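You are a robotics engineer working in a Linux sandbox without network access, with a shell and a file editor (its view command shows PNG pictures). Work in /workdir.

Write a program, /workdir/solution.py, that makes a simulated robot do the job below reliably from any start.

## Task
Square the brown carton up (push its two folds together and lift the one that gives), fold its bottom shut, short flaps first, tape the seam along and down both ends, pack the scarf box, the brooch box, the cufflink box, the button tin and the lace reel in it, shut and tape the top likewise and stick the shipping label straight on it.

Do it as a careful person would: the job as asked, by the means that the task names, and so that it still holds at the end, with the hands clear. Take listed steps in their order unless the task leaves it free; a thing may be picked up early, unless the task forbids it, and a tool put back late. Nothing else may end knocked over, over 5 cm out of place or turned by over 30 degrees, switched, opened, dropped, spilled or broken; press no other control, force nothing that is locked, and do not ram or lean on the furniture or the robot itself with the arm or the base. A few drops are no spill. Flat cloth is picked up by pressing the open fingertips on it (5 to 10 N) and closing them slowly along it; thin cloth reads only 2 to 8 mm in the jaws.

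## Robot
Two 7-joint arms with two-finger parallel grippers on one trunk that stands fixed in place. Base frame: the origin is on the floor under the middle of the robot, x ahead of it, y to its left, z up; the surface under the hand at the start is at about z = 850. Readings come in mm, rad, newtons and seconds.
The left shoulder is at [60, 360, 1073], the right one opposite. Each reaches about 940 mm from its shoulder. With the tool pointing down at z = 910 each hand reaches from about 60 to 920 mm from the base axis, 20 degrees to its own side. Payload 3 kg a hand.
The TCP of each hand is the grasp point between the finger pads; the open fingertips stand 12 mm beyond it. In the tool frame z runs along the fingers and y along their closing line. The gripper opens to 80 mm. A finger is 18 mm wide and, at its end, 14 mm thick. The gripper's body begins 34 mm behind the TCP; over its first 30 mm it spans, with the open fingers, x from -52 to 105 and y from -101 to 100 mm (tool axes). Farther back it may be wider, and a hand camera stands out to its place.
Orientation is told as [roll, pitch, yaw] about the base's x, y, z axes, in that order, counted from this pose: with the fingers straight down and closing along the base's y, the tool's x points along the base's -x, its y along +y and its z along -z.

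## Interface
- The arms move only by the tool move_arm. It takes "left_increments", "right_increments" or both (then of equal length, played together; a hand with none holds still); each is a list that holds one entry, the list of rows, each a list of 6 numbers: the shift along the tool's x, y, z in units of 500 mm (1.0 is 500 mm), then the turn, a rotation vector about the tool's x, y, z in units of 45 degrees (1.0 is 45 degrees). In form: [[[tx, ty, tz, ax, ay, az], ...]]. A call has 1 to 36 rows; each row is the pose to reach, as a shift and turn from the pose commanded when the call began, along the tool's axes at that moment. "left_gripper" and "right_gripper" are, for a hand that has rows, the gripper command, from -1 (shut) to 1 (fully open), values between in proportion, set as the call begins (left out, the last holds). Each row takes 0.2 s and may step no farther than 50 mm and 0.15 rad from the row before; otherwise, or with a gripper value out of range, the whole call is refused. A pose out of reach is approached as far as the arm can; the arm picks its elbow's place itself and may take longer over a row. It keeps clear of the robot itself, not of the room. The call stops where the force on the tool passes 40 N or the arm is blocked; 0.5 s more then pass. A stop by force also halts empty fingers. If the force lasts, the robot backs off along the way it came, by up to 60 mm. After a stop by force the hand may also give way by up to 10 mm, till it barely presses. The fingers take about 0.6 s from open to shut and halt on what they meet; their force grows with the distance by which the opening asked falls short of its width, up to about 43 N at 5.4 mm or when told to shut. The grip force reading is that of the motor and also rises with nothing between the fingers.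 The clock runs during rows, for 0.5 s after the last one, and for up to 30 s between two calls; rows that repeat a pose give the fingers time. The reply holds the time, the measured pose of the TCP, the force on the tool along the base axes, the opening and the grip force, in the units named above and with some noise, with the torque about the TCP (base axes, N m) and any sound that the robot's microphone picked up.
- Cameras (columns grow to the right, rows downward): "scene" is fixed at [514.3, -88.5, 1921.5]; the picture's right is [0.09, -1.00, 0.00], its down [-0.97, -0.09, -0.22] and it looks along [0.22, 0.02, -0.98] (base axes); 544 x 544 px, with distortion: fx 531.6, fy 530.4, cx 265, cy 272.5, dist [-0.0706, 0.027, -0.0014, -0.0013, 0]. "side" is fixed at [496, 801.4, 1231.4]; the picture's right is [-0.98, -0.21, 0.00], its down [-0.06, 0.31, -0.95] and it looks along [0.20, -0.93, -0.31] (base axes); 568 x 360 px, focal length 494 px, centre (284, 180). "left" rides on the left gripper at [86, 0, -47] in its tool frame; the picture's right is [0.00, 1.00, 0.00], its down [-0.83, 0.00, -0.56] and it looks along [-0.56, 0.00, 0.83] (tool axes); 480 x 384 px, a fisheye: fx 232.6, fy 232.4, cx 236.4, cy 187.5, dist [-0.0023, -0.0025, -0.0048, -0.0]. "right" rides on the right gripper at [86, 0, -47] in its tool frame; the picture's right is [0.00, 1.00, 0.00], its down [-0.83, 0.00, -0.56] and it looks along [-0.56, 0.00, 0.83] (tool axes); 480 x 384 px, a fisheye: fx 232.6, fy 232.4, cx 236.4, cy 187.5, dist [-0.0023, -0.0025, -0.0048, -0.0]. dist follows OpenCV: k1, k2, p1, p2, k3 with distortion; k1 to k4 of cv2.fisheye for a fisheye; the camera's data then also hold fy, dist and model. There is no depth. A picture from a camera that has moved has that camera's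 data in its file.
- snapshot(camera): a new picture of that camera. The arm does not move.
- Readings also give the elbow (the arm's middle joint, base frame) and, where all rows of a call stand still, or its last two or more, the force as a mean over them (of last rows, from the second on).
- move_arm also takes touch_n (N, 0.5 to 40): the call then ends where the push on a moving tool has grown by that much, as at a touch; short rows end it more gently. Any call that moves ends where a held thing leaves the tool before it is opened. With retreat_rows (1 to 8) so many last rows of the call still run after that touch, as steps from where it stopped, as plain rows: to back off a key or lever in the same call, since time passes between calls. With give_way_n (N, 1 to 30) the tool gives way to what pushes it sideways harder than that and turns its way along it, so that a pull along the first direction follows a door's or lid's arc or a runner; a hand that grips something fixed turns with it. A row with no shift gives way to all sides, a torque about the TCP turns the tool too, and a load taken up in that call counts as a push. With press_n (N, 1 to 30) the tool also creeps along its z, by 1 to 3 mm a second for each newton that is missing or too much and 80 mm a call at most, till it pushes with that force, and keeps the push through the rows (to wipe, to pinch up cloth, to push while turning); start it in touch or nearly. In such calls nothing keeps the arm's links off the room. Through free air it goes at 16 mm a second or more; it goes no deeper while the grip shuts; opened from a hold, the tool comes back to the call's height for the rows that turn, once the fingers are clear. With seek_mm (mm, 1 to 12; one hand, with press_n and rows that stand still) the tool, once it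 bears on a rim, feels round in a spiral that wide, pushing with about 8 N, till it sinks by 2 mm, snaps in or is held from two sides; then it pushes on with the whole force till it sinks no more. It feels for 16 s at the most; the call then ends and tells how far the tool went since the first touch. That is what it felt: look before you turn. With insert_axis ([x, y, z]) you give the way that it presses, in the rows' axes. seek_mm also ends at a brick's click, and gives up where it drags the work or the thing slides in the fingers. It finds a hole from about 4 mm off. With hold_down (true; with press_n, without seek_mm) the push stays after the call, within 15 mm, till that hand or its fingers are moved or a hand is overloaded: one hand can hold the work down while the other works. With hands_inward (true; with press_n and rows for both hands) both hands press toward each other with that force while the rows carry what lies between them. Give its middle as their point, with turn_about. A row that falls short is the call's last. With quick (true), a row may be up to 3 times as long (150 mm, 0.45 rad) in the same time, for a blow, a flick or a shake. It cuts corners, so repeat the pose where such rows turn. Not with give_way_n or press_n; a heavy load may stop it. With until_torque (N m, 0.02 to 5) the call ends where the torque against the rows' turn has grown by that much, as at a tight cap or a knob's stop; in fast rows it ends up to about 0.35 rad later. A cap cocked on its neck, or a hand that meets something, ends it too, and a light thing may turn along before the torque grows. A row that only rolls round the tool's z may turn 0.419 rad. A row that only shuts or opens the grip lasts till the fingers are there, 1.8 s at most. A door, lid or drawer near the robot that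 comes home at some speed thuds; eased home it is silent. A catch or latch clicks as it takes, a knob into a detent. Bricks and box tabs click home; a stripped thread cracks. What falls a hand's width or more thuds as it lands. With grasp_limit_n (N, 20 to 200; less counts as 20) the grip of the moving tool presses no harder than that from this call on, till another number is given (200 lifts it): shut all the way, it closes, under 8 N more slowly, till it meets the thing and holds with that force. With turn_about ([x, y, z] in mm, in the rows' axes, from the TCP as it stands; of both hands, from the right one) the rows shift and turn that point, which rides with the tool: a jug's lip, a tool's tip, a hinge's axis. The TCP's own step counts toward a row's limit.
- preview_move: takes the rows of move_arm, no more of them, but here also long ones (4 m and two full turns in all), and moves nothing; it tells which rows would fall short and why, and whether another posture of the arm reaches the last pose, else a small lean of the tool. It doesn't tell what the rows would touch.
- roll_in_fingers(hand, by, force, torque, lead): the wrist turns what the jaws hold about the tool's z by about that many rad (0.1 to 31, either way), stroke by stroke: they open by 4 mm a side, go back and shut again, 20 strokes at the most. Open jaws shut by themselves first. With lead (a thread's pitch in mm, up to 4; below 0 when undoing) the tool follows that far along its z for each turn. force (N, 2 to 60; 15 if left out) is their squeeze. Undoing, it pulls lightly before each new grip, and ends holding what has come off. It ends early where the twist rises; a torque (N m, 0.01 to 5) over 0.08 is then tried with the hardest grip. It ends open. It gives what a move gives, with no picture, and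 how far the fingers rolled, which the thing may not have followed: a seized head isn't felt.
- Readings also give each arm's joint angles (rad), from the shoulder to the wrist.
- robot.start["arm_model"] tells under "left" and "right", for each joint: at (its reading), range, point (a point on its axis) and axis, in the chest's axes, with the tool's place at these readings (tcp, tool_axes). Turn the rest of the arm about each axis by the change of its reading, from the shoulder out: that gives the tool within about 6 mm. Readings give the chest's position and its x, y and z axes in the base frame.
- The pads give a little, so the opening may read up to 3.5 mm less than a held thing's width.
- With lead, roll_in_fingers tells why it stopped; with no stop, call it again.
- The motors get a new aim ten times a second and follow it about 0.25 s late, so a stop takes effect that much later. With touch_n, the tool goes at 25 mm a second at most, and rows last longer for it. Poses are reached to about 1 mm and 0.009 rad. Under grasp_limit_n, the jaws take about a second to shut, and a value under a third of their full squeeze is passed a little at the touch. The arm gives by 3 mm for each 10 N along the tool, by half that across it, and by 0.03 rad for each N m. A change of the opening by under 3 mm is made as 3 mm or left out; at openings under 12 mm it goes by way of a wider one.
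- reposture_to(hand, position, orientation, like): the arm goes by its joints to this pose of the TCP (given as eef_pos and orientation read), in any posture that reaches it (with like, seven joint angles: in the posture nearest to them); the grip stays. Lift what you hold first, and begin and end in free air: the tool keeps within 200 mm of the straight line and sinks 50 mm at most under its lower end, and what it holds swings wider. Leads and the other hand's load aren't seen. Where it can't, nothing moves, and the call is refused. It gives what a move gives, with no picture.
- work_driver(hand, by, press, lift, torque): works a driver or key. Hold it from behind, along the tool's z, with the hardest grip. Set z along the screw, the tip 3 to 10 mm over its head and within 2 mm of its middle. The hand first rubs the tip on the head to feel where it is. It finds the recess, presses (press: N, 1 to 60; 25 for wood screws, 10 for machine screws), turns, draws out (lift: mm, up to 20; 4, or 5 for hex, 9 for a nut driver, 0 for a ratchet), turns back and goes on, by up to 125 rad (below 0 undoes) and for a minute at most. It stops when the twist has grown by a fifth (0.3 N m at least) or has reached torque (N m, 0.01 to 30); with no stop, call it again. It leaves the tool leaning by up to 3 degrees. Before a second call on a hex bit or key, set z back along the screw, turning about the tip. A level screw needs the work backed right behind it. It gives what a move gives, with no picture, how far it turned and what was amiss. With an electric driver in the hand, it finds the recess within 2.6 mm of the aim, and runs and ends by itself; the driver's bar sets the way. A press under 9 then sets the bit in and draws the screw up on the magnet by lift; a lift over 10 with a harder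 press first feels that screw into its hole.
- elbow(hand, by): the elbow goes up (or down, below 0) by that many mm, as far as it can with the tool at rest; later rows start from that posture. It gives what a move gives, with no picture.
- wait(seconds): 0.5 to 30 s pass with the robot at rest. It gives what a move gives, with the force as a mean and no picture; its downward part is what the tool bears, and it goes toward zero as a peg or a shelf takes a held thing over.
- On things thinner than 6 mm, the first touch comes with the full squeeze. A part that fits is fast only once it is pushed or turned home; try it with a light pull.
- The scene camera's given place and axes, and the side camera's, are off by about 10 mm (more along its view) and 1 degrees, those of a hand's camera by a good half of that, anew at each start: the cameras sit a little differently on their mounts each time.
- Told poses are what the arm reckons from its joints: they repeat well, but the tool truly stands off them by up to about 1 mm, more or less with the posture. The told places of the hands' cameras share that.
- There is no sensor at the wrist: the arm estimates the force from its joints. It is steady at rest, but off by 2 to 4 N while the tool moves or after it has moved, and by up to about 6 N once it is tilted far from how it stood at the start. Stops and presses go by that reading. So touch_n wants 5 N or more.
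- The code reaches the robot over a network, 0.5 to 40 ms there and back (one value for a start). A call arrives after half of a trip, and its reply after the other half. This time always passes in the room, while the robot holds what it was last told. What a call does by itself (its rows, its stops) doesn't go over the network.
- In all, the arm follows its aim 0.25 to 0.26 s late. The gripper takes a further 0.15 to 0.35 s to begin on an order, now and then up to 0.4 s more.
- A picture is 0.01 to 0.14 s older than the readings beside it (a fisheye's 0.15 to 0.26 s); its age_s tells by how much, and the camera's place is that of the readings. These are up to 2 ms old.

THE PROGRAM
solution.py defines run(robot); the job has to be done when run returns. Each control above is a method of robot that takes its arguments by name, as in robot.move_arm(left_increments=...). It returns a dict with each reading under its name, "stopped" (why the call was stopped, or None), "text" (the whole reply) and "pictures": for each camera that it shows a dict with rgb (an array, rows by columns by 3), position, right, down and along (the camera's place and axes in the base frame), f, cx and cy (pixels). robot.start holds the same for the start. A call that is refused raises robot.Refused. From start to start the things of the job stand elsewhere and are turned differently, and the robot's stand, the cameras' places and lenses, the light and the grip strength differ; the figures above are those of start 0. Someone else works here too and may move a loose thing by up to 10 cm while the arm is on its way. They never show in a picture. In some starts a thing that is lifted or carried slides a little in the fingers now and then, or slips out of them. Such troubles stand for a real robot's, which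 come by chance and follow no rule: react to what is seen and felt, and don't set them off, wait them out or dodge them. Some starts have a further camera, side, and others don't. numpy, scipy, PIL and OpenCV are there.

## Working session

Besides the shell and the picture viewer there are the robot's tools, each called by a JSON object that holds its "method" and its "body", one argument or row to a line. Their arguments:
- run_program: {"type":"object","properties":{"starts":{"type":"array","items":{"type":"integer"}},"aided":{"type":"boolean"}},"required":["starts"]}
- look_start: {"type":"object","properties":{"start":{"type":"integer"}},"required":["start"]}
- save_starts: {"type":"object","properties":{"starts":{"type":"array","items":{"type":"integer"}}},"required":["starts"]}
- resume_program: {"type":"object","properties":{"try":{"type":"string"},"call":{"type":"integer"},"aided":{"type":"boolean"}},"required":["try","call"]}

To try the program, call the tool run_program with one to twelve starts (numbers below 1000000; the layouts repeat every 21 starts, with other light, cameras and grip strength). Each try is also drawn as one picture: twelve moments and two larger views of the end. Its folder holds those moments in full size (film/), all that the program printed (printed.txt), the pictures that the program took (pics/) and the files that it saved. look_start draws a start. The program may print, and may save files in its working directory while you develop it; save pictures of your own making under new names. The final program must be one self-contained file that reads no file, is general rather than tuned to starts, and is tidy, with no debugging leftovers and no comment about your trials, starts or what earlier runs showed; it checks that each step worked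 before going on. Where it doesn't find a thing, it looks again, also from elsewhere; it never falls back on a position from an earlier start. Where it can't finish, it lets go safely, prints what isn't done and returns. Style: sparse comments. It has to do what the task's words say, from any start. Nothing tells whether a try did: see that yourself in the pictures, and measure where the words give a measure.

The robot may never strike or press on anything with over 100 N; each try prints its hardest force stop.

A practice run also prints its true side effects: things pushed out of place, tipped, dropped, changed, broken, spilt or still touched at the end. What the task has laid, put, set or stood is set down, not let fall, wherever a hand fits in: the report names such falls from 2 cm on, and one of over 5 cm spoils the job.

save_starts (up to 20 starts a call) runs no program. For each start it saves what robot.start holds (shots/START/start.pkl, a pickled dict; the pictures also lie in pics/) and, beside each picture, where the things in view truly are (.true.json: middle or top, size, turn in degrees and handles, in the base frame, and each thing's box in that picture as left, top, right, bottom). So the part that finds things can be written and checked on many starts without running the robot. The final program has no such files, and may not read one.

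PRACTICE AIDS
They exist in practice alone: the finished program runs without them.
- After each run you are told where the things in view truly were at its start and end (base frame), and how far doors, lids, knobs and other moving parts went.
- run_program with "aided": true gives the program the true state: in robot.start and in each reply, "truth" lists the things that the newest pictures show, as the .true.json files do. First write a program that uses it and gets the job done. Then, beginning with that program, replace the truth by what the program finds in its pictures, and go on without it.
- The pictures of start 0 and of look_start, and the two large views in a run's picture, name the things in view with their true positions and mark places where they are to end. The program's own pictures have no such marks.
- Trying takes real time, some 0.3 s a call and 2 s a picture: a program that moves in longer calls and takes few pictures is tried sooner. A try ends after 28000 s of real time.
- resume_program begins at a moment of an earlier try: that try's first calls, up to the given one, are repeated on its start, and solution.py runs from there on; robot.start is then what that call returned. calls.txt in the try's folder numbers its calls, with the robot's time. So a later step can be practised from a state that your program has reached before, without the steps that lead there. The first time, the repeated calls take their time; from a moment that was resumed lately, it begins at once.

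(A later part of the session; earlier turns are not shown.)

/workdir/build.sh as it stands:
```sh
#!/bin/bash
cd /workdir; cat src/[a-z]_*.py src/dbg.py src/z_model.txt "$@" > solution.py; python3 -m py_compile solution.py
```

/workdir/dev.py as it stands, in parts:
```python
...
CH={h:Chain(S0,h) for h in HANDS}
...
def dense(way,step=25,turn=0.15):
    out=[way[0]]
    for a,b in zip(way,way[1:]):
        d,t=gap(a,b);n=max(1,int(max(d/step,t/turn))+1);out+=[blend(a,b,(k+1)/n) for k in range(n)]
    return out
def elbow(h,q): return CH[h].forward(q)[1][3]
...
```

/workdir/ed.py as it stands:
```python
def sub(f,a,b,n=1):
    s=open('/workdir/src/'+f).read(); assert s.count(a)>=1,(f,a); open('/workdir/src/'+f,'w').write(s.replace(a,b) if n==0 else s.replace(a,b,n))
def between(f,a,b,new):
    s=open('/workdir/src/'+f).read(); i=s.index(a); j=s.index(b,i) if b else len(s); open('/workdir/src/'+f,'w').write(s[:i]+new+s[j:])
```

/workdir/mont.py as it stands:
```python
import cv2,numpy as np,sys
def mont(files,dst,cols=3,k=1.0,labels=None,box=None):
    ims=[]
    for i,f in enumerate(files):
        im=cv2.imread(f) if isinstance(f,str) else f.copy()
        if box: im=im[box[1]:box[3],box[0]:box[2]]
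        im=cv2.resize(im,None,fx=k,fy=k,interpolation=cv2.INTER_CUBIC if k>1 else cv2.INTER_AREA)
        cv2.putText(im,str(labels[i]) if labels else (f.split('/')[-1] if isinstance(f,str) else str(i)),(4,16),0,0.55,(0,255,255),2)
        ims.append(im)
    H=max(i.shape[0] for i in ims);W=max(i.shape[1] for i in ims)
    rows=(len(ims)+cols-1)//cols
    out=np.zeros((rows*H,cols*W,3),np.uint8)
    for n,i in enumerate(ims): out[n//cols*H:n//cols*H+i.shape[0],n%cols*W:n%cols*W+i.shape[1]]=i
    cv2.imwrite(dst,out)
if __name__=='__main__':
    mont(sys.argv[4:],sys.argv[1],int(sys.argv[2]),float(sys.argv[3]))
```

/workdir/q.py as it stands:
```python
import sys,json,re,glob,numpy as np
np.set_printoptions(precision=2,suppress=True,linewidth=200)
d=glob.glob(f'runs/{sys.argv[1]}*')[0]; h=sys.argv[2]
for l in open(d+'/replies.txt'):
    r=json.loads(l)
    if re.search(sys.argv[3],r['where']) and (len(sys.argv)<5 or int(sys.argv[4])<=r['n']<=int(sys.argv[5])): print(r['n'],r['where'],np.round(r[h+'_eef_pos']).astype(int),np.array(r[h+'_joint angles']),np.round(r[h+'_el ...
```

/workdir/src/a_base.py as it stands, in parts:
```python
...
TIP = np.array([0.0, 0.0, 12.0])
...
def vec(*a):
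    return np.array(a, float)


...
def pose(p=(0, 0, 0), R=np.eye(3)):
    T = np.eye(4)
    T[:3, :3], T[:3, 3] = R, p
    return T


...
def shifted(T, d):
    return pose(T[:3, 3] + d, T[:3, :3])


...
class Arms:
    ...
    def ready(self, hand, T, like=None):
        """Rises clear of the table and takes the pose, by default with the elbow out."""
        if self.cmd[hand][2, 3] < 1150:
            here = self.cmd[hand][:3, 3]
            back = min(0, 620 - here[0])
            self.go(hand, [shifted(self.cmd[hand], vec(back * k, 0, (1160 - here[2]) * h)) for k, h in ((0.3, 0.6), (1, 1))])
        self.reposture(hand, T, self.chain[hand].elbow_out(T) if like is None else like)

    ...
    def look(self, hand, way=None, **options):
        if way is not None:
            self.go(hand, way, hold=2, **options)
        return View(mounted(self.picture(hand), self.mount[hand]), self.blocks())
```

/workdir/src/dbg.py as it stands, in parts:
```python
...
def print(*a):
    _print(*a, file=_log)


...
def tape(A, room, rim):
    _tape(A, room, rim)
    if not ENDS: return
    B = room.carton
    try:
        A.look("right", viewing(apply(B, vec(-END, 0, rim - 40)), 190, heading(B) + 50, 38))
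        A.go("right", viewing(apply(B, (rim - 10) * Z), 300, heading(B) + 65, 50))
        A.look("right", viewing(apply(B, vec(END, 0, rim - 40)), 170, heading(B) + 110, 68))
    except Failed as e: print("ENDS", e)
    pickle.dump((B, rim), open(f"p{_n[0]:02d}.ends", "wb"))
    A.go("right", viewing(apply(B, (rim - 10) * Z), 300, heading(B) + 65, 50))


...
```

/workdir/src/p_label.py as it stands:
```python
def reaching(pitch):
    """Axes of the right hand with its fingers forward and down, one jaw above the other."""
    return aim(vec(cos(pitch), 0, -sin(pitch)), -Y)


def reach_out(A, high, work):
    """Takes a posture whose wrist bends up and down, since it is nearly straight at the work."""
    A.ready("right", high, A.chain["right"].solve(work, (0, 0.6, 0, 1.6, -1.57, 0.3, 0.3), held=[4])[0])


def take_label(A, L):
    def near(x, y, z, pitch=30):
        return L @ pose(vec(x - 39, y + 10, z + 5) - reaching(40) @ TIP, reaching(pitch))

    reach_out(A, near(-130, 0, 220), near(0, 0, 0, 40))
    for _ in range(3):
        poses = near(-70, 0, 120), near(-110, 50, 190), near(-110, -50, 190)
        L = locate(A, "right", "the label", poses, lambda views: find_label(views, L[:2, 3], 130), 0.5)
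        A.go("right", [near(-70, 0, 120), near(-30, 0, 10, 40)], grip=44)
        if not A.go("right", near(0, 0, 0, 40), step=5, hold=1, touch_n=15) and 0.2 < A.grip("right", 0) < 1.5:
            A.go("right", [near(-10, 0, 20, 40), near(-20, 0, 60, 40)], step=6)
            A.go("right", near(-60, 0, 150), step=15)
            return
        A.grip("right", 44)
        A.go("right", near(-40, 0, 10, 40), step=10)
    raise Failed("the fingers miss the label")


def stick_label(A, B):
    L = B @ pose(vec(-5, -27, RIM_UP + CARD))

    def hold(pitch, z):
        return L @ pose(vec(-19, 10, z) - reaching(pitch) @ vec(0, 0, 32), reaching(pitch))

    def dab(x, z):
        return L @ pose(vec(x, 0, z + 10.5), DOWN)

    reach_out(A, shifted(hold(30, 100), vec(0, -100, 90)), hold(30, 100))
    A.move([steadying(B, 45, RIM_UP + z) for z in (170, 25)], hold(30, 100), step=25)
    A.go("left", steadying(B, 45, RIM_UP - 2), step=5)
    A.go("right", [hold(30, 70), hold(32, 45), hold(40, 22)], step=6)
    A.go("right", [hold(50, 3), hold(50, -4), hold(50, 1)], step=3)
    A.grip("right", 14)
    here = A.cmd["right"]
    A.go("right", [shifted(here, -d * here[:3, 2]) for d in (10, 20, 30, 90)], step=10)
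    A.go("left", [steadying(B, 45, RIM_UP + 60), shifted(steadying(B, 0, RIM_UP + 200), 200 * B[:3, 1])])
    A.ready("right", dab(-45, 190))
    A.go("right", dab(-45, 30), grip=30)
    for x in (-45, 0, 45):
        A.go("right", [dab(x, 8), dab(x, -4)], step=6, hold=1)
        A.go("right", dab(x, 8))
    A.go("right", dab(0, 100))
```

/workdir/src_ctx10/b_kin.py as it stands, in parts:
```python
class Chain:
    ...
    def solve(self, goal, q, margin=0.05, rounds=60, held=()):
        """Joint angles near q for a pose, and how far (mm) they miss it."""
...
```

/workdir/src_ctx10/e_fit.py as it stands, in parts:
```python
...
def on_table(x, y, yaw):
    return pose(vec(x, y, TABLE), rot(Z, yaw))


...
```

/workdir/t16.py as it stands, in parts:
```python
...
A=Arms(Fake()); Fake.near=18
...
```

```bash
cd /workdir && cat > t29.py <<'E'
exec(open('dev.py').read())
C=CH['right']
for q1 in (-0.4,-0.8,-1.1):
  for x,y,yaw in ((860,-273,3),(875,-425,0),(940,-440,-7),(985,-318,0),(830,-350,7),(990,-470,5)):
    L=shifted(on_table(x,y,yaw),75*Z)
    def near(x, y, z, pitch=30): return L @ pose(vec(x - 39, y + 10, z + 5) - reaching(40) @ TIP, reaching(pitch))
    like=C.solve(near(0,0,0,40),(q1,0.8,0.8,1.5,-1.57,0.3,-0.4),held=[0])[0]
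    q=C.solve(near(-130,0,220),like,rounds=200)[0]; Q=[q]; worst=0
    for T in dense([near(-130,0,220),near(-70,0,120),near(-30,0,10,40),near(0,0,0,40),near(-20,0,60,40),near(-60,0,150)]):
        q,e=C.solve(T,q,0.02); Q.append(q); worst=max(worst,e)
    Q=np.array(Q); print(q1,x,y,'like',like.round(1),'q6',Q[:,5].min().round(2),Q[:,5].max().round(2),'q5',Q[:,4].min().round(1),Q[:,4].max().round(1),'q4',Q[:,3].min().round(1),'elbow',elbow('right',like).round(),round(worst))
E
python3 t29.py
```

```text
-0.4 860 -273 like [-0.4  0.7  0.5  1.6 -1.9  0.2  0. ] q6 -0.07 0.16 q5 -2.3 -1.7 q4 1.6 elbow [ 320. -426. 1260.] 0
-0.4 875 -425 like [-0.4  0.7  0.2  1.5 -1.7 -0.1 -0.1] q6 -0.2 0.04 q5 -2.4 -1.4 q4 1.5 elbow [ 320. -450. 1250.] 0
-0.4 940 -440 like [-0.4  0.9  0.3  1.4 -1.3  0.1 -0.5] q6 -0.05 0.13 q5 -2.0 -1.2 q4 1.4 elbow [ 345. -452. 1205.] 0
-0.4 985 -318 like [-0.4  1.2  0.7  1.1 -1.4  0.3 -0.7] q6 0.17 0.37 q5 -1.8 -1.4 q4 1.1 elbow [ 371. -433. 1142.] 0
-0.4 830 -350 like [-0.4  0.7  0.3  1.6 -2.3 -0.1  0.4] q6 -0.19 0.02 q5 -2.8 -2.4 q4 1.6 elbow [ 306. -434. 1275.] 0
-0.4 990 -470 like [-0.4  1.1  0.4  1.2 -0.3  0.1 -1.8] q6 -0.14 0.13 q5 -0.3 -0.2 q4 1.2 elbow [ 363. -452. 1154.] 0
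-0.8 860 -273 like [-0.8  1.   1.1  1.7 -2.1  0.5 -0.2] q6 0.3 0.47 q5 -2.2 -1.8 q4 1.7 elbow [ 316. -518. 1200.] 0
-0.8 875 -425 like [-0.8  0.9  0.8  1.6 -1.8  0.2 -0.3] q6 -0.17 0.2 q5 -2.2 -1.7 q4 1.6 elbow [ 299. -524. 1224.] 0
-0.8 940 -440 like [-0.8  1.2  1.   1.4 -1.9  0.5 -0.5] q6 0.37 0.51 q5 -2.1 -1.7 q4 1.4 elbow [ 327. -533. 1150.] 0
-0.8 985 -318 like [-0.8  1.4  1.3  1.3 -2.1  0.7 -0.6] q6 0.67 0.79 q5 -2.2 -2.0 q4 1.1 elbow [ 338. -530. 1095.] 0
-0.8 830 -350 like [-0.8  0.8  0.8  1.8 -2.   0.2 -0.1] q6 -0.18 0.09 q5 -2.5 -1.8 q4 1.7 elbow [ 288. -509. 1253.] 0
-0.8 990 -470 like [-0.8  1.7  1.6  1.1 -1.9  0.7 -1.3] q6 0.62 0.74 q5 -2.0 -1.8 q4 1.0 elbow [ 338. -528. 1038.] 0
-1.1 860 -273 like [-1.1  1.7  1.5  1.9 -2.4  1.  -0.6] q6 0.98 1.19 q5 -2.4 -2.2 q4 1.8 elbow [ 276. -602. 1036.] 0
-1.1 875 -425 like [-1.1  1.3  1.3  1.7 -2.1  0.6 -0.6] q6 0.55 0.6 q5 -2.2 -1.9 q4 1.7 elbow [ 273. -602. 1127.] 0
-1.1 940 -440 like [-1.1  1.7  1.6  1.6 -2.3  0.9 -0.7] q6 0.87 1.07 q5 -2.4 -2.2 q4 1.4 elbow [ 276. -602. 1038.] 0
-1.1 985 -318 like [-1.1  1.7  1.6  1.5 -2.3  1.  -0.6] q6 0.83 1.08 q5 -2.4 -2.2 q4 1.2 elbow [ 277. -603. 1045.] 0
-1.1 830 -350 like [-1.1  1.2  1.2  1.9 -2.1  0.5 -0.5] q6 0.39 0.46 q5 -2.2 -1.8 q4 1.8 elbow [ 267. -594. 1168.] 0
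-1.1 990 -470 like [-1.1  1.4  1.4  1.3 -1.9  0.6 -1. ] q6 0.48 0.62 q5 -1.9 -1.7 q4 1.0 elbow [ 275. -604. 1097.] 0
```

```bash
cd /workdir && python3 - <<'E'
exec(open('/workdir/ed.py').read())
between('p_label.py','def reach_out','def take_label','')
sub('p_label.py','''    reach_out(A, near(-130, 0, 220), near(0, 0, 0, 40))
''','''    # The wrist is nearly straight here, so the arm takes a posture in which it bends up and down.
    A.ready("right", near(-130, 0, 220), A.chain["right"].solve(near(0, 0, 0, 40), (-0.65, 0.8, 0.8, 1.5, -1.57, 0.3, -0.4), held=[0])[0])
''')
sub('p_label.py','''    reach_out(A, shifted(hold(30, 100), vec(0, -100, 90)), hold(30, 100))
''','''    A.ready("right", shifted(hold(30, 100), vec(0, -100, 90)), A.chain["right"].solve(hold(30, 100), (0, 0.6, 0, 1.6, -1.57, 0.3, 0.3), held=[4])[0])
''')
E
./build.sh && (python3 t16.py 1 551 -543 ends > /tmp/o1 2>&1 & python3 t16.py 2 585 -425 ends > /tmp/o2 2>&1; wait; cat /tmp/o1 /tmp/o2 | grep -v 'fold_short\|^==' | cut -c1-170)
```

```text
[700.   -83.15 -90.  ] [672.   -53.15 -11.  ]
  !! right miss 13 q4 0.49 j2 0.71 [ 782.  -64. 1080.] [ 0.5  1.  -0.2  0.5 -0.   1.7 -1.3] tape:33:A.look("right", viewing(apply(B, vec(END, 0, rim - 40)), 170
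  ~~ arms 8 right j6/hand row 8/8 fold_flaps:242:A.go("right", [press(-12, 42, 15), press(-3, 27, 15)], step=
  ~~ arms 18 left j7/j6 row 7/10 fold_flaps:245:A.go("left", [corner(B, rim, 20), corner(B, rim, 42)], turn=
[720. -15. -90.] [692. -40. -11.]
  !! right miss 31 q4 0.49 j2 0.70 [ 802.  -51. 1080.] [ 0.5  1.  -0.2  0.5 -0.   1.6 -1.3] tape:33:A.look("right", viewing(apply(B, vec(END, 0, rim - 40)), 170
  !! right miss 14 q4 0.49 j2 0.74 [ 632. -123. 1208.] [ 0.6  0.1 -0.3  1.6  0.1  1.4 -0.6] tape:34:A.go("right", viewing(apply(B, (rim - 10) * Z), 300, heading
  !! right miss 17 q4 0.49 j2 0.61 [ 802.  -51. 1007.] [ 0.5  1.1 -0.2  0.5 -0.   1.6 -1.3] tape:33:A.look("right", viewing(apply(B, vec(END, 0, rim - 40)), 170
```

```bash
cd /workdir && python3 - <<'E'
exec(open('/workdir/ed.py').read())
sub('dbg.py','    except Failed as e: print("ENDS", e)\n','    except Failed as e: print("ENDS", e); A.look("right")\n')
E
./build.sh
```

```text
(no output)
```

{"method": "run_program", "body": {
  "starts": [22,23,25,26,28,29],
  "aided": true
}}

```text
start 22: the program ran to its end; ended at 822 s after 411 calls; force stops 0; side effects: pc label is still touched; picture: runs/074_start22/film.png
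truly, at the start (base frame, mm): scarf box middle [646.0, 304.0, 872.0], turned 36.0 degrees; brown carton inside top [692.0, -73.0, 928.0], turned -106.0 degrees; brooch box middle [657.0, 207.0, 871.0], turned 36.0 degrees; cufflink box middle [735.0, 263.0, 873.0], turned 36.0 degrees; button tin middle [706.0, 140.0, 873.0], turned 36.0 degrees; lace reel middle [784.0, 197.0, 873.0], turned 36.0 degrees; shipping label middle [871.0, -429.0, 925.0], turned -84.0 degrees; brown carton back bottom flap middle [608.0, -204.0, 861.0], turned to 0.0 degrees (shut 90.0, open 0.0); brown carton right bottom flap middle [602.0, -239.0, 854.0], turned to -0.0 degrees (shut 90.0, open 0.0); brown carton back wall middle [693.0, -229.0, 861.0], turned to 178.0 degrees (shut 90.0, open 0.0); brown carton right wall middle [683.0, -263.0, 854.0], turned to 2.0 degrees (shut 90.0, open 0.0); order board middle [696.0, 235.0, 854.0], turned 36.0 degrees; brown carton front bottom flap middle [650.0, -60.0, 852.0], turned to 0.0 degrees (shut 90.0, open 0.0); brown carton left bottom flap middle [664.0, -28.0, 858.0], turned to 0.0 degrees (shut 90.0, open 0.0); brown carton right top flap middle [765.0, -287.0, 854.0], turned to -0.0 degrees (shut 90.0, open 0.0); brown carton back top flap middle [779.0, -254.0, 861.0], turned to 0.0 degrees (shut 90.0, open 0.0)
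truly, at the end (base frame, mm): brown carton middle [657.0, -130.0, 902.0], turned 171.0 degrees; scarf box middle [668.0, -72.0, 868.0], turned 81.0 degrees; brown carton inside top [669.0, -55.0, 858.0], turned 171.0 degrees; brooch box middle [663.0, -100.0, 894.0], turned 81.0 degrees; cufflink box middle [672.0, -45.0, 897.0], turned 81.0 degrees; button tin middle [663.0, -100.0, 923.0], turned 77.0 degrees; lace reel middle [670.0, -45.0, 927.0], turned 66.0 degrees; shipping label middle [707.0, -498.0, 1172.0], turned -84.0 degrees; red tape gun middle [750.0, -547.0, 879.0], turned -1.0 degrees; eyelet press lever middle [995.0, -680.0, 1149.0], turned to -0.0 degrees (shut 0.0, open 50.0); label feeder middle [901.0, -426.0, 887.0], turned -84.0 degrees; yellow t-shirt middle [703.0, -756.0, 886.0], its own corners (two of the hem, then the upper outer ends) [[624.0, -760.0, 855.0], [696.0, -752.0, 855.0], [752.0, -854.0, 855.0], [648.0, -679.0, 855.0]], the middle of its top edge [787.0, -779.0, 859.0], 20% lying open; order board middle [696.0, 235.0, 854.0], turned 36.0 degrees; brown carton right top flap middle [595.0, -42.0, 949.0], turned to 90.0 degrees (shut 90.0, open 0.0); brown carton back top flap middle [673.0, -16.0, 953.0], turned to 90.3 degrees (shut 90.0, open 0.0); small laundry basket middle [700.0, -765.0, 890.0], turned -90.0 degrees
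truly, parts that move: brown carton back bottom flap turns from 90 (shut) to 0 (open) degrees: 0 at the start, -68.3 to 90.3 on the way, 89.9 at the end; brown carton right bottom flap turns from 90 (shut) to 0 (open) degrees: -0 at the start, -0 to 120.8 on the way, 89.7 at the end; brown carton back wall turns from 90 (shut) to 0 (open) degrees: 178 at the start, 45 to 178 on the way, 90.8 at the end; brown carton right wall turns from 90 (shut) to 0 (open) degrees: 2 at the start, 2 to 135 on the way, 89.2 at the end; brown carton front bottom flap turns from 90 (shut) to 0 (open) degrees: 0 at the start, -67.6 to 90.3 on the way, 89.9 at the end; brown carton left bottom flap turns from 90 (shut) to 0 (open) degrees: 0 at the start, -0.5 to 113.4 on the way, 89.7 at the end; brown carton right top flap turns from 90 (shut) to 0 (open) degrees: -0 at the start, -0 to 116.8 on the way, 90 at the end; brown carton back top flap turns from 90 (shut) to 0 (open) degrees: 0 at the start, -81.7 to 90.3 on the way, 90.3 at the end

start 23: the program ran to its end; ended at 674 s after 354 calls; force stops 0; side effects: none; picture: runs/074_start23/film.png
truly, at the start (base frame, mm): brown carton middle [715.0, -14.0, 852.0], turned -95.0 degrees; scarf box middle [686.0, 278.0, 872.0], turned 83.0 degrees; brown carton inside top [671.0, -11.0, 928.0], turned -95.0 degrees; brooch box middle [764.0, 220.0, 871.0], turned 83.0 degrees; cufflink box middle [776.0, 315.0, 873.0], turned 83.0 degrees; button tin middle [847.0, 210.0, 873.0], turned 83.0 degrees; lace reel middle [858.0, 305.0, 873.0], turned 83.0 degrees; shipping label middle [984.0, -318.0, 925.0], turned -89.0 degrees; brown carton back bottom flap middle [615.0, -157.0, 861.0], turned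 to 0.0 degrees (shut 90.0, open 0.0); brown carton right bottom flap middle [616.0, -192.0, 854.0], turned to -0.0 degrees (shut 90.0, open 0.0); brown carton back wall middle [703.0, -164.0, 861.0], turned to 178.0 degrees (shut 90.0, open 0.0); brown carton right wall middle [701.0, -199.0, 854.0], turned to 2.0 degrees (shut 90.0, open 0.0); brown carton front bottom flap middle [627.0, -7.0, 852.0], turned to 0.0 degrees (shut 90.0, open 0.0); brown carton left bottom flap middle [633.0, 27.0, 858.0], turned to 0.0 degrees (shut 90.0, open 0.0); brown carton back top flap middle [792.0, -171.0, 861.0], turned to 0.0 degrees (shut 90.0, open 0.0); order board middle [770.0, 268.0, 854.0], turned 83.0 degrees
truly, at the end (base frame, mm): brown carton middle [674.0, -115.0, 902.0], turned 170.0 degrees; scarf box middle [686.0, -58.0, 868.0], turned 80.0 degrees; brown carton inside top [688.0, -39.0, 858.0], turned 170.0 degrees; brooch box middle [681.0, -86.0, 895.0], turned 80.0 degrees; cufflink box middle [691.0, -30.0, 897.0], turned 80.0 degrees; button tin middle [681.0, -86.0, 923.0], turned 63.0 degrees; lace reel middle [689.0, -30.0, 927.0], turned 94.0 degrees; shipping label middle [984.0, -318.0, 925.0], turned -89.0 degrees; brown carton front top flap middle [670.0, -136.0, 985.0], turned to -32.7 degrees (shut 90.0, open 0.0); brown carton back top flap middle [699.0, 45.0, 991.0], turned to -13.3 degrees (shut 90.0, open 0.0); brown carton right top flap middle [608.0, -24.0, 969.0], turned to 59.1 degrees (shut 90.0, open 0.0); brown carton left top flap middle [762.0, -54.0, 966.0], turned to 64.2 degrees (shut 90.0, open 0.0); brown carton right wall middle [575.0, -19.0, 903.0], turned to 88.4 degrees (shut 90.0, open 0.0); brown carton back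 wall middle [697.0, 37.0, 903.0], turned to 91.6 degrees (shut 90.0, open 0.0); brown carton left wall middle [796.0, -58.0, 903.0], turned to 88.4 degrees (shut 90.0, open 0.0); brown carton right bottom flap middle [613.0, -25.0, 856.0], turned to 89.7 degrees (shut 90.0, open 0.0)
truly, parts that move: brown carton back bottom flap turns from 90 (shut) to 0 (open) degrees: 0 at the start, -67.7 to 90.3 on the way, 89.8 at the end; brown carton right bottom flap turns from 90 (shut) to 0 (open) degrees: -0 at the start, -0 to 122.9 on the way, 89.7 at the end; brown carton back wall turns from 90 (shut) to 0 (open) degrees: 178 at the start, 45 to 178 on the way, 91.6 at the end; brown carton right wall turns from 90 (shut) to 0 (open) degrees: 2 at the start, 2 to 135 on the way, 88.4 at the end; brown carton front bottom flap turns from 90 (shut) to 0 (open) degrees: 0 at the start, -67.9 to 90.3 on the way, 89.8 at the end; brown carton left bottom flap turns from 90 (shut) to 0 (open) degrees: 0 at the start, -0.2 to 110.7 on the way, 89.7 at the end; brown carton back top flap turns from 90 (shut) to 0 (open) degrees: 0 at the start, -82.7 to 2.5 on the way, -13.3 at the end; brown carton right top flap turns from 90 (shut) to 0 (open) degrees: -0 at the start, -0 to 116 on the way, 59.1 at the end

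start 25: the program ran to its end; ended at 69 s after 40 calls; force stops 1, the hardest at 40 N; side effects: none; picture: runs/074_start25/film.png
truly, at the start (base frame, mm): brown carton middle [692.0, -41.0, 852.0], turned -63.0 degrees; scarf box middle [742.0, 366.0, 872.0], turned -17.0 degrees; brown carton inside top [652.0, -61.0, 928.0], turned -63.0 degrees; brooch box middle [671.0, 300.0, 871.0], turned -17.0 degrees; cufflink box middle [763.0, 271.0, 873.0], turned -17.0 degrees; button tin middle [646.0, 221.0, 873.0], turned -17.0 degrees; lace reel middle [738.0, 192.0, 873.0], turned -17.0 degrees; shipping label middle [880.0, -378.0, 925.0], turned -90.0 degrees; brown carton back bottom flap middle [680.0, -215.0, 861.0], turned to 0.0 degrees (shut 90.0, open 0.0); brown carton right bottom flap middle [700.0, -244.0, 854.0], turned to -0.0 degrees (shut 90.0, open 0.0); order board middle [717.0, 285.0, 854.0], turned -17.0 degrees; brown carton front bottom flap middle [613.0, -81.0, 852.0], turned to 0.0 degrees (shut 90.0, open 0.0); brown carton back wall middle [760.0, -175.0, 861.0], turned to 178.0 degrees (shut 90.0, open 0.0); brown carton left bottom flap middle [601.0, -48.0, 858.0], turned to 0.0 degrees (shut 90.0, open 0.0); skein middle [680.0, 510.0, 867.0], turned 110.0 degrees; brown carton left wall middle [676.0, -10.0, 858.0], turned to 2.0 degrees (shut 90.0, open 0.0)
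truly, at the end (base frame, mm): brown carton middle [694.0, -24.0, 852.0], turned -87.0 degrees; scarf box middle [742.0, 366.0, 872.0], turned -17.0 degrees; brown carton inside top [650.0, -26.0, 928.0], turned -87.0 degrees; brooch box middle [671.0, 300.0, 871.0], turned -17.0 degrees; cufflink box middle [763.0, 271.0, 873.0], turned -17.0 degrees; button tin middle [646.0, 221.0, 873.0], turned -17.0 degrees; lace reel middle [738.0, 192.0, 873.0], turned -17.0 degrees; shipping label middle [880.0, -378.0, 925.0], turned -90.0 degrees; brown carton left wall middle [693.0, 11.0, 858.0], turned to 2.0 degrees (shut 90.0, open 0.0); brown carton left bottom flap middle [608.0, 8.0, 858.0], turned to 0.0 degrees (shut 90.0, open 0.0); brown carton left top flap middle [778.0, 15.0, 858.0], turned to 0.0 degrees (shut 90.0, open 0.0); brown carton back wall middle [701.0, -174.0, 861.0], turned to 178.0 degrees (shut 90.0, open 0.0); brown carton right bottom flap middle [618.0, -212.0, 854.0], turned to -0.0 degrees (shut 90.0, open 0.0); red tape gun middle [751.0, -494.0, 879.0], turned 0.0 degrees; brown carton back top flap middle [790.0, -170.0, 861.0], turned to 0.0 degrees (shut 90.0, open 0.0); label feeder middle [906.0, -378.0, 887.0], turned -90.0 degrees
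truly, parts that move: brown carton back bottom flap turns from 90 (shut) to 0 (open) degrees: 0 at the start, 0 to 0 on the way, 0 at the end; brown carton right bottom flap turns from 90 (shut) to 0 (open) degrees: -0 at the start, -0 to -0 on the way, -0 at the end; brown carton front bottom flap turns from 90 (shut) to 0 (open) degrees: 0 at the start, 0 to 0 on the way, 0 at the end; brown carton back wall turns from 90 (shut) to 0 (open) degrees: 178 at the start, 178 to 178 on the way, 178 at the end; brown carton left bottom flap turns from 90 (shut) to 0 (open) degrees: 0 at the start, 0 to 0 on the way, 0 at the end; brown carton left wall turns from 90 (shut) to 0 (open) degrees: 2 at the start, 2 to 2 on the way, 2 at the end; brown carton back top flap turns from 90 (shut) to 0 (open) degrees: 0 at the start, 0 to 0 on the way, 0 at the end; brown carton left top flap turns from 90 (shut) to 0 (open) degrees: 0 at the start, 0 to 0 on the way, 0 at the end

start 26: the program ran to its end; ended at 82 s after 45 calls; force stops 0; side effects: none; picture: runs/074_start26/film.png
truly, at the start (base frame, mm): brown carton middle [722.0, -47.0, 852.0], turned -94.0 degrees; scarf box middle [768.0, 333.0, 872.0], turned -44.0 degrees; brown carton inside top [677.0, -44.0, 928.0], turned -94.0 degrees; brooch box middle [674.0, 305.0, 871.0], turned -44.0 degrees; cufflink box middle [744.0, 239.0, 873.0], turned -44.0 degrees; button tin middle [617.0, 245.0, 873.0], turned -44.0 degrees; lace reel middle [686.0, 179.0, 873.0], turned -44.0 degrees; shipping label middle [865.0, -373.0, 925.0], turned -93.0 degrees; order board middle [709.0, 272.0, 854.0], turned -44.0 degrees; brown carton back bottom flap middle [623.0, -191.0, 861.0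], turned to 0.0 degrees (shut 90.0, open 0.0); brown carton right bottom flap middle [625.0, -226.0, 854.0], turned to -0.0 degrees (shut 90.0, open 0.0); brown carton back wall middle [712.0, -197.0, 861.0], turned to 178.0 degrees (shut 90.0, open 0.0); brown carton right wall middle [709.0, -232.0, 854.0], turned to 2.0 degrees (shut 90.0, open 0.0); brown carton front bottom flap middle [633.0, -41.0, 852.0], turned to 0.0 degrees (shut 90.0, open 0.0); skein middle [680.0, 510.0, 867.0], turned 110.0 degrees; brown carton left bottom flap middle [639.0, -7.0, 858.0], turned to 0.0 degrees (shut 90.0, open 0.0)
truly, at the end (base frame, mm): brown carton middle [704.0, -47.0, 852.0], turned -91.0 degrees; scarf box middle [768.0, 333.0, 872.0], turned -44.0 degrees; brown carton inside top [659.0, -47.0, 928.0], turned -91.0 degrees; brooch box middle [674.0, 305.0, 871.0], turned -44.0 degrees; cufflink box middle [744.0, 239.0, 873.0], turned -44.0 degrees; button tin middle [617.0, 245.0, 873.0], turned -44.0 degrees; lace reel middle [686.0, 179.0, 873.0], turned -44.0 degrees; shipping label middle [865.0, -373.0, 925.0], turned -93.0 degrees; brown carton back bottom flap middle [614.0, -155.0, 959.0], turned to 0.0 degrees (shut 90.0, open 0.0); brown carton back wall middle [703.0, -156.0, 959.0], turned to 136.5 degrees (shut 90.0, open 0.0); brown carton left wall middle [704.0, 10.0, 907.0], turned to 43.5 degrees (shut 90.0, open 0.0); brown carton left bottom flap middle [619.0, 11.0, 907.0], turned to 0.0 degrees (shut 90.0, open 0.0); brown carton back top flap middle [791.0, -157.0, 959.0], turned to 0.0 degrees (shut 90.0, open 0.0); brown carton left top flap middle [789.0, 9.0, 907.0], turned to 0.0 degrees (shut 90.0, open 0.0); brown carton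 right bottom flap middle [617.0, -212.0, 904.0], turned to 0.0 degrees (shut 90.0, open 0.0); brown carton right wall middle [702.0, -213.0, 904.0], turned to 43.5 degrees (shut 90.0, open 0.0)
truly, parts that move: brown carton back bottom flap turns from 90 (shut) to 0 (open) degrees: 0 at the start, 0 to 0 on the way, 0 at the end; brown carton right bottom flap turns from 90 (shut) to 0 (open) degrees: -0 at the start, -0 to -0 on the way, 0 at the end; brown carton back wall turns from 90 (shut) to 0 (open) degrees: 178 at the start, 79 to 178 on the way, 136.5 at the end; brown carton right wall turns from 90 (shut) to 0 (open) degrees: 2 at the start, 2 to 101 on the way, 43.5 at the end; brown carton front bottom flap turns from 90 (shut) to 0 (open) degrees: 0 at the start, 0 to 0 on the way, 0 at the end; brown carton left bottom flap turns from 90 (shut) to 0 (open) degrees: 0 at the start, 0 to 0 on the way, 0 at the end; brown carton left wall turns from 90 (shut) to 0 (open) degrees: 2 at the start, 2 to 101 on the way, 43.5 at the end; brown carton right top flap turns from 90 (shut) to 0 (open) degrees: -0 at the start, -0 to -0 on the way, 0 at the end

start 28: the program ran to its end; ended at 878 s after 434 calls; force stops 1, the hardest at 43 N; side effects: pc label is still touched; pc label does not stay where it was left; picture: runs/074_start28/film.png
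truly, at the start (base frame, mm): brown carton middle [714.0, 26.0, 852.0], turned -82.0 degrees; scarf box middle [653.0, 274.0, 872.0], turned 89.0 degrees; brown carton inside top [670.0, 19.0, 928.0], turned -82.0 degrees; brooch box middle [737.0, 225.0, 871.0], turned 89.0 degrees; cufflink box middle [739.0, 321.0, 873.0], turned 89.0 degrees; button tin middle [820.0, 223.0, 873.0], turned 89.0 degrees; lace reel middle [822.0, 319.0, 873.0], turned 89.0 degrees; shipping label middle [881.0, -328.0, 925.0], turned -89.0 degrees; brown carton back bottom flap middle [649.0, -135.0, 861.0], turned to 0.0 degrees (shut 90.0, open 0.0); brown carton right bottom flap middle [658.0, -169.0, 854.0], turned to -0.0 degrees (shut 90.0, open 0.0); brown carton back wall middle [736.0, -122.0, 861.0], turned to 178.0 degrees (shut 90.0, open 0.0); brown carton front bottom flap middle [626.0, 13.0, 852.0], turned to 0.1 degrees (shut 90.0, open 0.0); brown carton right wall middle [742.0, -157.0, 854.0], turned to 2.0 degrees (shut 90.0, open 0.0); brown carton left bottom flap middle [625.0, 48.0, 858.0], turned to 0.0 degrees (shut 90.0, open 0.0); brown carton left wall middle [709.0, 61.0, 858.0], turned to 2.0 degrees (shut 90.0, open 0.0); brown carton back top flap middle [824.0, -109.0, 861.0], turned to 0.0 degrees (shut 90.0, open 0.0)
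truly, at the end (base frame, mm): brown carton middle [661.0, -115.0, 902.0], turned 171.0 degrees; scarf box middle [672.0, -58.0, 868.0], turned 81.0 degrees; brown carton inside top [673.0, -39.0, 858.0], turned 171.0 degrees; brooch box middle [667.0, -87.0, 895.0], turned 81.0 degrees; cufflink box middle [676.0, -30.0, 897.0], turned 170.0 degrees; button tin middle [668.0, -84.0, 923.0], turned -97.0 degrees; lace reel middle [676.0, -29.0, 927.0], turned 119.0 degrees; shipping label middle [618.0, -328.0, 1125.0], turned -108.0 degrees; brown carton front top flap middle [667.0, -77.0, 953.0], turned to 90.3 degrees (shut 90.0, open 0.0); brown carton right top flap middle [600.0, -27.0, 949.0], turned to 90.0 degrees (shut 90.0, open 0.0); red tape gun middle [756.0, -443.0, 879.0], turned 0.0 degrees; brown carton left top flap middle [745.0, -51.0, 949.0], turned to 90.0 degrees (shut 90.0, open 0.0); brown carton back top flap middle [677.0, -1.0, 953.0], turned to 90.3 degrees (shut 90.0, open 0.0); brown carton right wall middle [562.0, -21.0, 903.0], turned to 89.2 degrees (shut 90.0, open 0.0); brown carton back wall middle [683.0, 37.0, 903.0], turned to 90.8 degrees (shut 90.0, open 0.0); brown carton front bottom flap middle [667.0, -77.0, 852.0], turned to 89.8 degrees (shut 90.0, open 0.0)
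truly, parts that move: brown carton back bottom flap turns from 90 (shut) to 0 (open) degrees: 0 at the start, -68.2 to 90.3 on the way, 89.8 at the end; brown carton right bottom flap turns from 90 (shut) to 0 (open) degrees: -0 at the start, -0 to 121.1 on the way, 89.7 at the end; brown carton back wall turns from 90 (shut) to 0 (open) degrees: 178 at the start, 45 to 178 on the way, 90.8 at the end; brown carton front bottom flap turns from 90 (shut) to 0 (open) degrees: 0.1 at the start, -68.3 to 90.3 on the way, 89.8 at the end; brown carton right wall turns from 90 (shut) to 0 (open) degrees: 2 at the start, 2 to 135 on the way, 89.2 at the end; brown carton left bottom flap turns from 90 (shut) to 0 (open) degrees: 0 at the start, -0.2 to 113.1 on the way, 89.7 at the end; brown carton left wall turns from 90 (shut) to 0 (open) degrees: 2 at the start, 2 to 135 on the way, 89.2 at the end; brown carton back top flap turns from 90 (shut) to 0 (open) degrees: 0 at the start, -82.1 to 90.3 on the way, 90.3 at the end

start 29: the program ran to its end; ended at 816 s after 402 calls; force stops 1, the hardest at 49 N; side effects: pc label is still touched; picture: runs/074_start29/film.png
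truly, at the start (base frame, mm): brown carton middle [720.0, 5.0, 852.0], turned -90.0 degrees; scarf box middle [885.0, 260.0, 872.0], turned -90.0 degrees; brown carton inside top [675.0, 5.0, 928.0], turned -90.0 degrees; brooch box middle [800.0, 308.0, 871.0], turned -90.0 degrees; cufflink box middle [800.0, 212.0, 873.0], turned -90.0 degrees; button tin middle [717.0, 308.0, 873.0], turned -90.0 degrees; lace reel middle [717.0, 212.0, 873.0], turned -90.0 degrees; shipping label middle [884.0, -332.0, 925.0], turned -90.0 degrees; brown carton back bottom flap middle [631.0, -145.0, 861.0], turned to 0.0 degrees (shut 90.0, open 0.0); brown carton right bottom flap middle [635.0, -180.0, 854.0], turned to -0.0 degrees (shut 90.0, open 0.0); order board middle [800.0, 260.0, 854.0], turned -90.0 degrees; brown carton back wall middle [720.0, -145.0, 861.0], turned to 178.0 degrees (shut 90.0, open 0.0); brown carton right wall middle [720.0, -180.0, 854.0], turned to 2.0 degrees (shut 90.0, open 0.0); skein middle [680.0, 560.0, 867.0], turned 110.0 degrees; brown carton front bottom flap middle [631.0, 5.0, 852.0], turned to 0.0 degrees (shut 90.0, open 0.0); brown carton back top flap middle [809.0, -145.0, 861.0], turned to 0.0 degrees (shut 90.0, open 0.0)
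truly, at the end (base frame, mm): brown carton middle [659.0, -116.0, 902.0], turned 170.0 degrees; scarf box middle [666.0, -56.0, 868.0], turned -100.0 degrees; brown carton inside top [672.0, -40.0, 858.0], turned 170.0 degrees; brooch box middle [665.0, -85.0, 895.0], turned -100.0 degrees; cufflink box middle [675.0, -30.0, 897.0], turned -100.0 degrees; button tin middle [666.0, -85.0, 923.0], turned -50.0 degrees; lace reel middle [676.0, -30.0, 927.0], turned -60.0 degrees; shipping label middle [619.0, -331.0, 1123.0], turned -89.0 degrees; brown carton front top flap middle [665.0, -78.0, 953.0], turned to 90.3 degrees (shut 90.0, open 0.0); brown carton right top flap middle [599.0, -27.0, 949.0], turned to 90.0 degrees (shut 90.0, open 0.0); red tape gun middle [755.0, -442.0, 879.0], turned 0.0 degrees; brown carton left top flap middle [744.0, -53.0, 949.0], turned to 90.0 degrees (shut 90.0, open 0.0); brown carton back top flap middle [678.0, -2.0, 953.0], turned to 90.3 degrees (shut 90.0, open 0.0); brown carton right wall middle [561.0, -20.0, 903.0], turned to 89.5 degrees (shut 90.0, open 0.0); brown carton back wall middle [684.0, 36.0, 903.0], turned to 90.5 degrees (shut 90.0, open 0.0); brown carton front bottom flap middle [665.0, -78.0, 852.0], turned to 89.9 degrees (shut 90.0, open 0.0)
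truly, parts that move: brown carton back bottom flap turns from 90 (shut) to 0 (open) degrees: 0 at the start, -67.9 to 90.3 on the way, 89.9 at the end; brown carton right bottom flap turns from 90 (shut) to 0 (open) degrees: -0 at the start, -0 to 120.9 on the way, 89.7 at the end; brown carton back wall turns from 90 (shut) to 0 (open) degrees: 178 at the start, 45 to 178 on the way, 90.5 at the end; brown carton right wall turns from 90 (shut) to 0 (open) degrees: 2 at the start, 2 to 135 on the way, 89.5 at the end; brown carton front bottom flap turns from 90 (shut) to 0 (open) degrees: 0 at the start, -68.2 to 90.3 on the way, 89.9 at the end; brown carton back top flap turns from 90 (shut) to 0 (open) degrees: 0 at the start, -81.6 to 90.3 on the way, 90.3 at the end; brown carton right top flap turns from 90 (shut) to 0 (open) degrees: -0 at the start, -0 to 120.9 on the way, 90 at the end; brown carton left bottom flap turns from 90 (shut) to 0 (open) degrees: 0 at the start, -0.2 to 113.8 on the way, 89.7 at the end
```

```bash
cd /workdir; for s in 22 23 25 26 28 29; do echo "== $s"; grep -B4 -A1 '^FAILED' runs/074_start$s/log.txt | sed 's/:: W\([0-9]*\).* at/@W\1/' | cut -c1-300; done
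```

```text
== 22
#401 814s take_label:1261 |r [711 -384 1128] F[1 -2 -2] w80.1 @W89 [668 -55 902] 171
SEEN p50 label [1006.3 -367.2   17.5] err [274.7  -0.9  11.5] score 0.31 cpu 0.1
#403 816s take_label:1261 |r [723 -484 1127] F[0 -4 0] w80.1 @W90 [669 -54 902] 171
SEEN p51 label [1004.7 -362.4   18.3] err [275.  103.4  12.3] score 0.25 cpu 0.1
FAILED ['main:1628', 'label:1417', 'take_label:1261'] the label isn't to be seen
[-0.  -0.3  0.2  2.1  0.1  1.3  0.2] [-0.9  0.3  0.6  1.8 -1.9 -0.4 -0.1]
== 23
#343 661s regrip:882 |l [612 81 1005] F[-1 0 0] w3.3 g44 @W88 [687 -38 903] 169
#344 663s fold_flaps:909 |l [607 57 1012] F[0 0 -2] w3.3 @W88 [687 -39 903] 169
#345 665s watch:841 |r [632 -122 1135] F[0 1 2] w79.9 @W88 [687 -39 903] 169
SEEN p59 carton [684.9 -39.1 -11. ] [ 92  59  42  -5 -33] score 0.41 err [ 0.5 -0.8 -0.1] [  0.   0. -23.  -2.  -0.] cpu 0.3
FAILED ['main:1628', 'shut_top:1409', 'fold_flaps:911'] a short flap sprang open again
[-0.8  0.7  1.4  2.2 -1.9  0.7  1.6] [-0.5  0.2  0.9  1.8 -0.1  1.2 -0.5]
== 25
#30 49s see_flat:1352 |r [642 -120 1090] F[0 0 1] w79.9 @W2 [698 -99 856] -87 v[100 4 0]
SEEN p12 flat [694.1 -23.6 -87.2] err [-0.4  0.1 -0.2] score 0.49 cpu 0.5
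#32 53s square_up:722 |l [686 109 931] F[0 -1 1] w0.0 g24 |r [708 -308 928] F[-1 0 0] w0.0 g24 @W2 [698 -99 856] -87 v[100 4 0]
#33 56s square_up:723 |l [686 104 864] F[2 0 1] w0.0 |r [708 -304 865] F[0 -1 1] w0.1 // stopped in row 8 (right hand): the force on the tool passed its limit at 40 N (the readings are from after the stop); the commande @W2 [698 -99 856] -87 v[100 4 0]
FAILED ['main:1628', 'open_carton:1362', 'square_up:723', 'move:172'] stopped in row 8 (right hand): the force on the tool passed its limit at 40 N (the readings are from after the stop); the commanded pose is now the measured one
[-0.1  0.7  0.5  1.7 -0.3  0.8 -1. ] [ 0.1  0.6 -0.1  1.8  0.5  0.9  1.2]
== 26
#35 72s see_flat:1352 |r [609 -203 1144] F[0 0 2] w80.0 @W44 [703 -101 905] -91 v[100 -1 0]
SEEN p14 flat [826.9 -67.4 -90.1] err None score 0.21 cpu 0.6
#37 76s see_flat:1352 |r [609 -86 1144] F[1 0 0] w80.0 @W44 [703 -102 905] -91 v[100 -1 0]
SEEN p15 flat [711.4  -3.9 -88.6] err [-43.2   6.6   2.4] score 0.18 cpu 0.6
FAILED ['main:1628', 'open_carton:1366', 'see_flat:1352'] the flat carton isn't to be seen
[-0.1  0.5  0.6  1.4 -0.1  1.3 -1.1] [0.2 0.2 0.2 1.6 0.  1.4 1. ]
== 28
#421 850s take_label:1263 |r [845 -318 946] F[6 -1 11] w0.6 g36 @W89 [672 -39 903] 171
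#422 853s take_label:1264 |r [823 -319 997] F[0 -1 -1] w0.4 @W89 [672 -39 903] 171
#423 855s take_label:1265 |r [783 -320 1087] F[0 0 0] w0.4 @W89 [672 -39 903] 171
#424 857s stick_label:1281 |r [620 -320 1160] F[0 -2 -1] w0.4 @W89 [672 -39 902] 171
FAILED ['main:1628', 'label:1418', 'stick_label:1281', 'ready:195', 'reposture:186', 'g:1584', 'call:68'] it found no way there; nothing moved
[-0.  -0.3  0.2  2.1  0.1  1.3  0.2] [-0.3 -0.2  0.3  2.1 -2.5 -0.2  1. ]
== 29
#389 789s take_label:1263 |r [834 -322 946] F[4 -4 12] w1.2 g27 @W90 [672 -40 902] 170
#390 792s take_label:1264 |r [812 -322 998] F[-3 -4 1] w0.4 @W90 [672 -40 902] 170
#391 794s take_label:1265 |r [772 -322 1088] F[-1 -3 1] w0.4 @W90 [672 -40 902] 170
#392 796s stick_label:1281 |r [620 -322 1160] F[-3 -6 0] w0.4 @W90 [672 -40 902] 170
FAILED ['main:1628', 'label:1418', 'stick_label:1281', 'ready:195', 'reposture:186', 'g:1584', 'call:68'] it found no way there; nothing moved
[ 0.  -0.3  0.2  2.1  0.1  1.3  0.2] [-0.5 -0.2  0.4  2.1 -2.5 -0.2  1. ]
```

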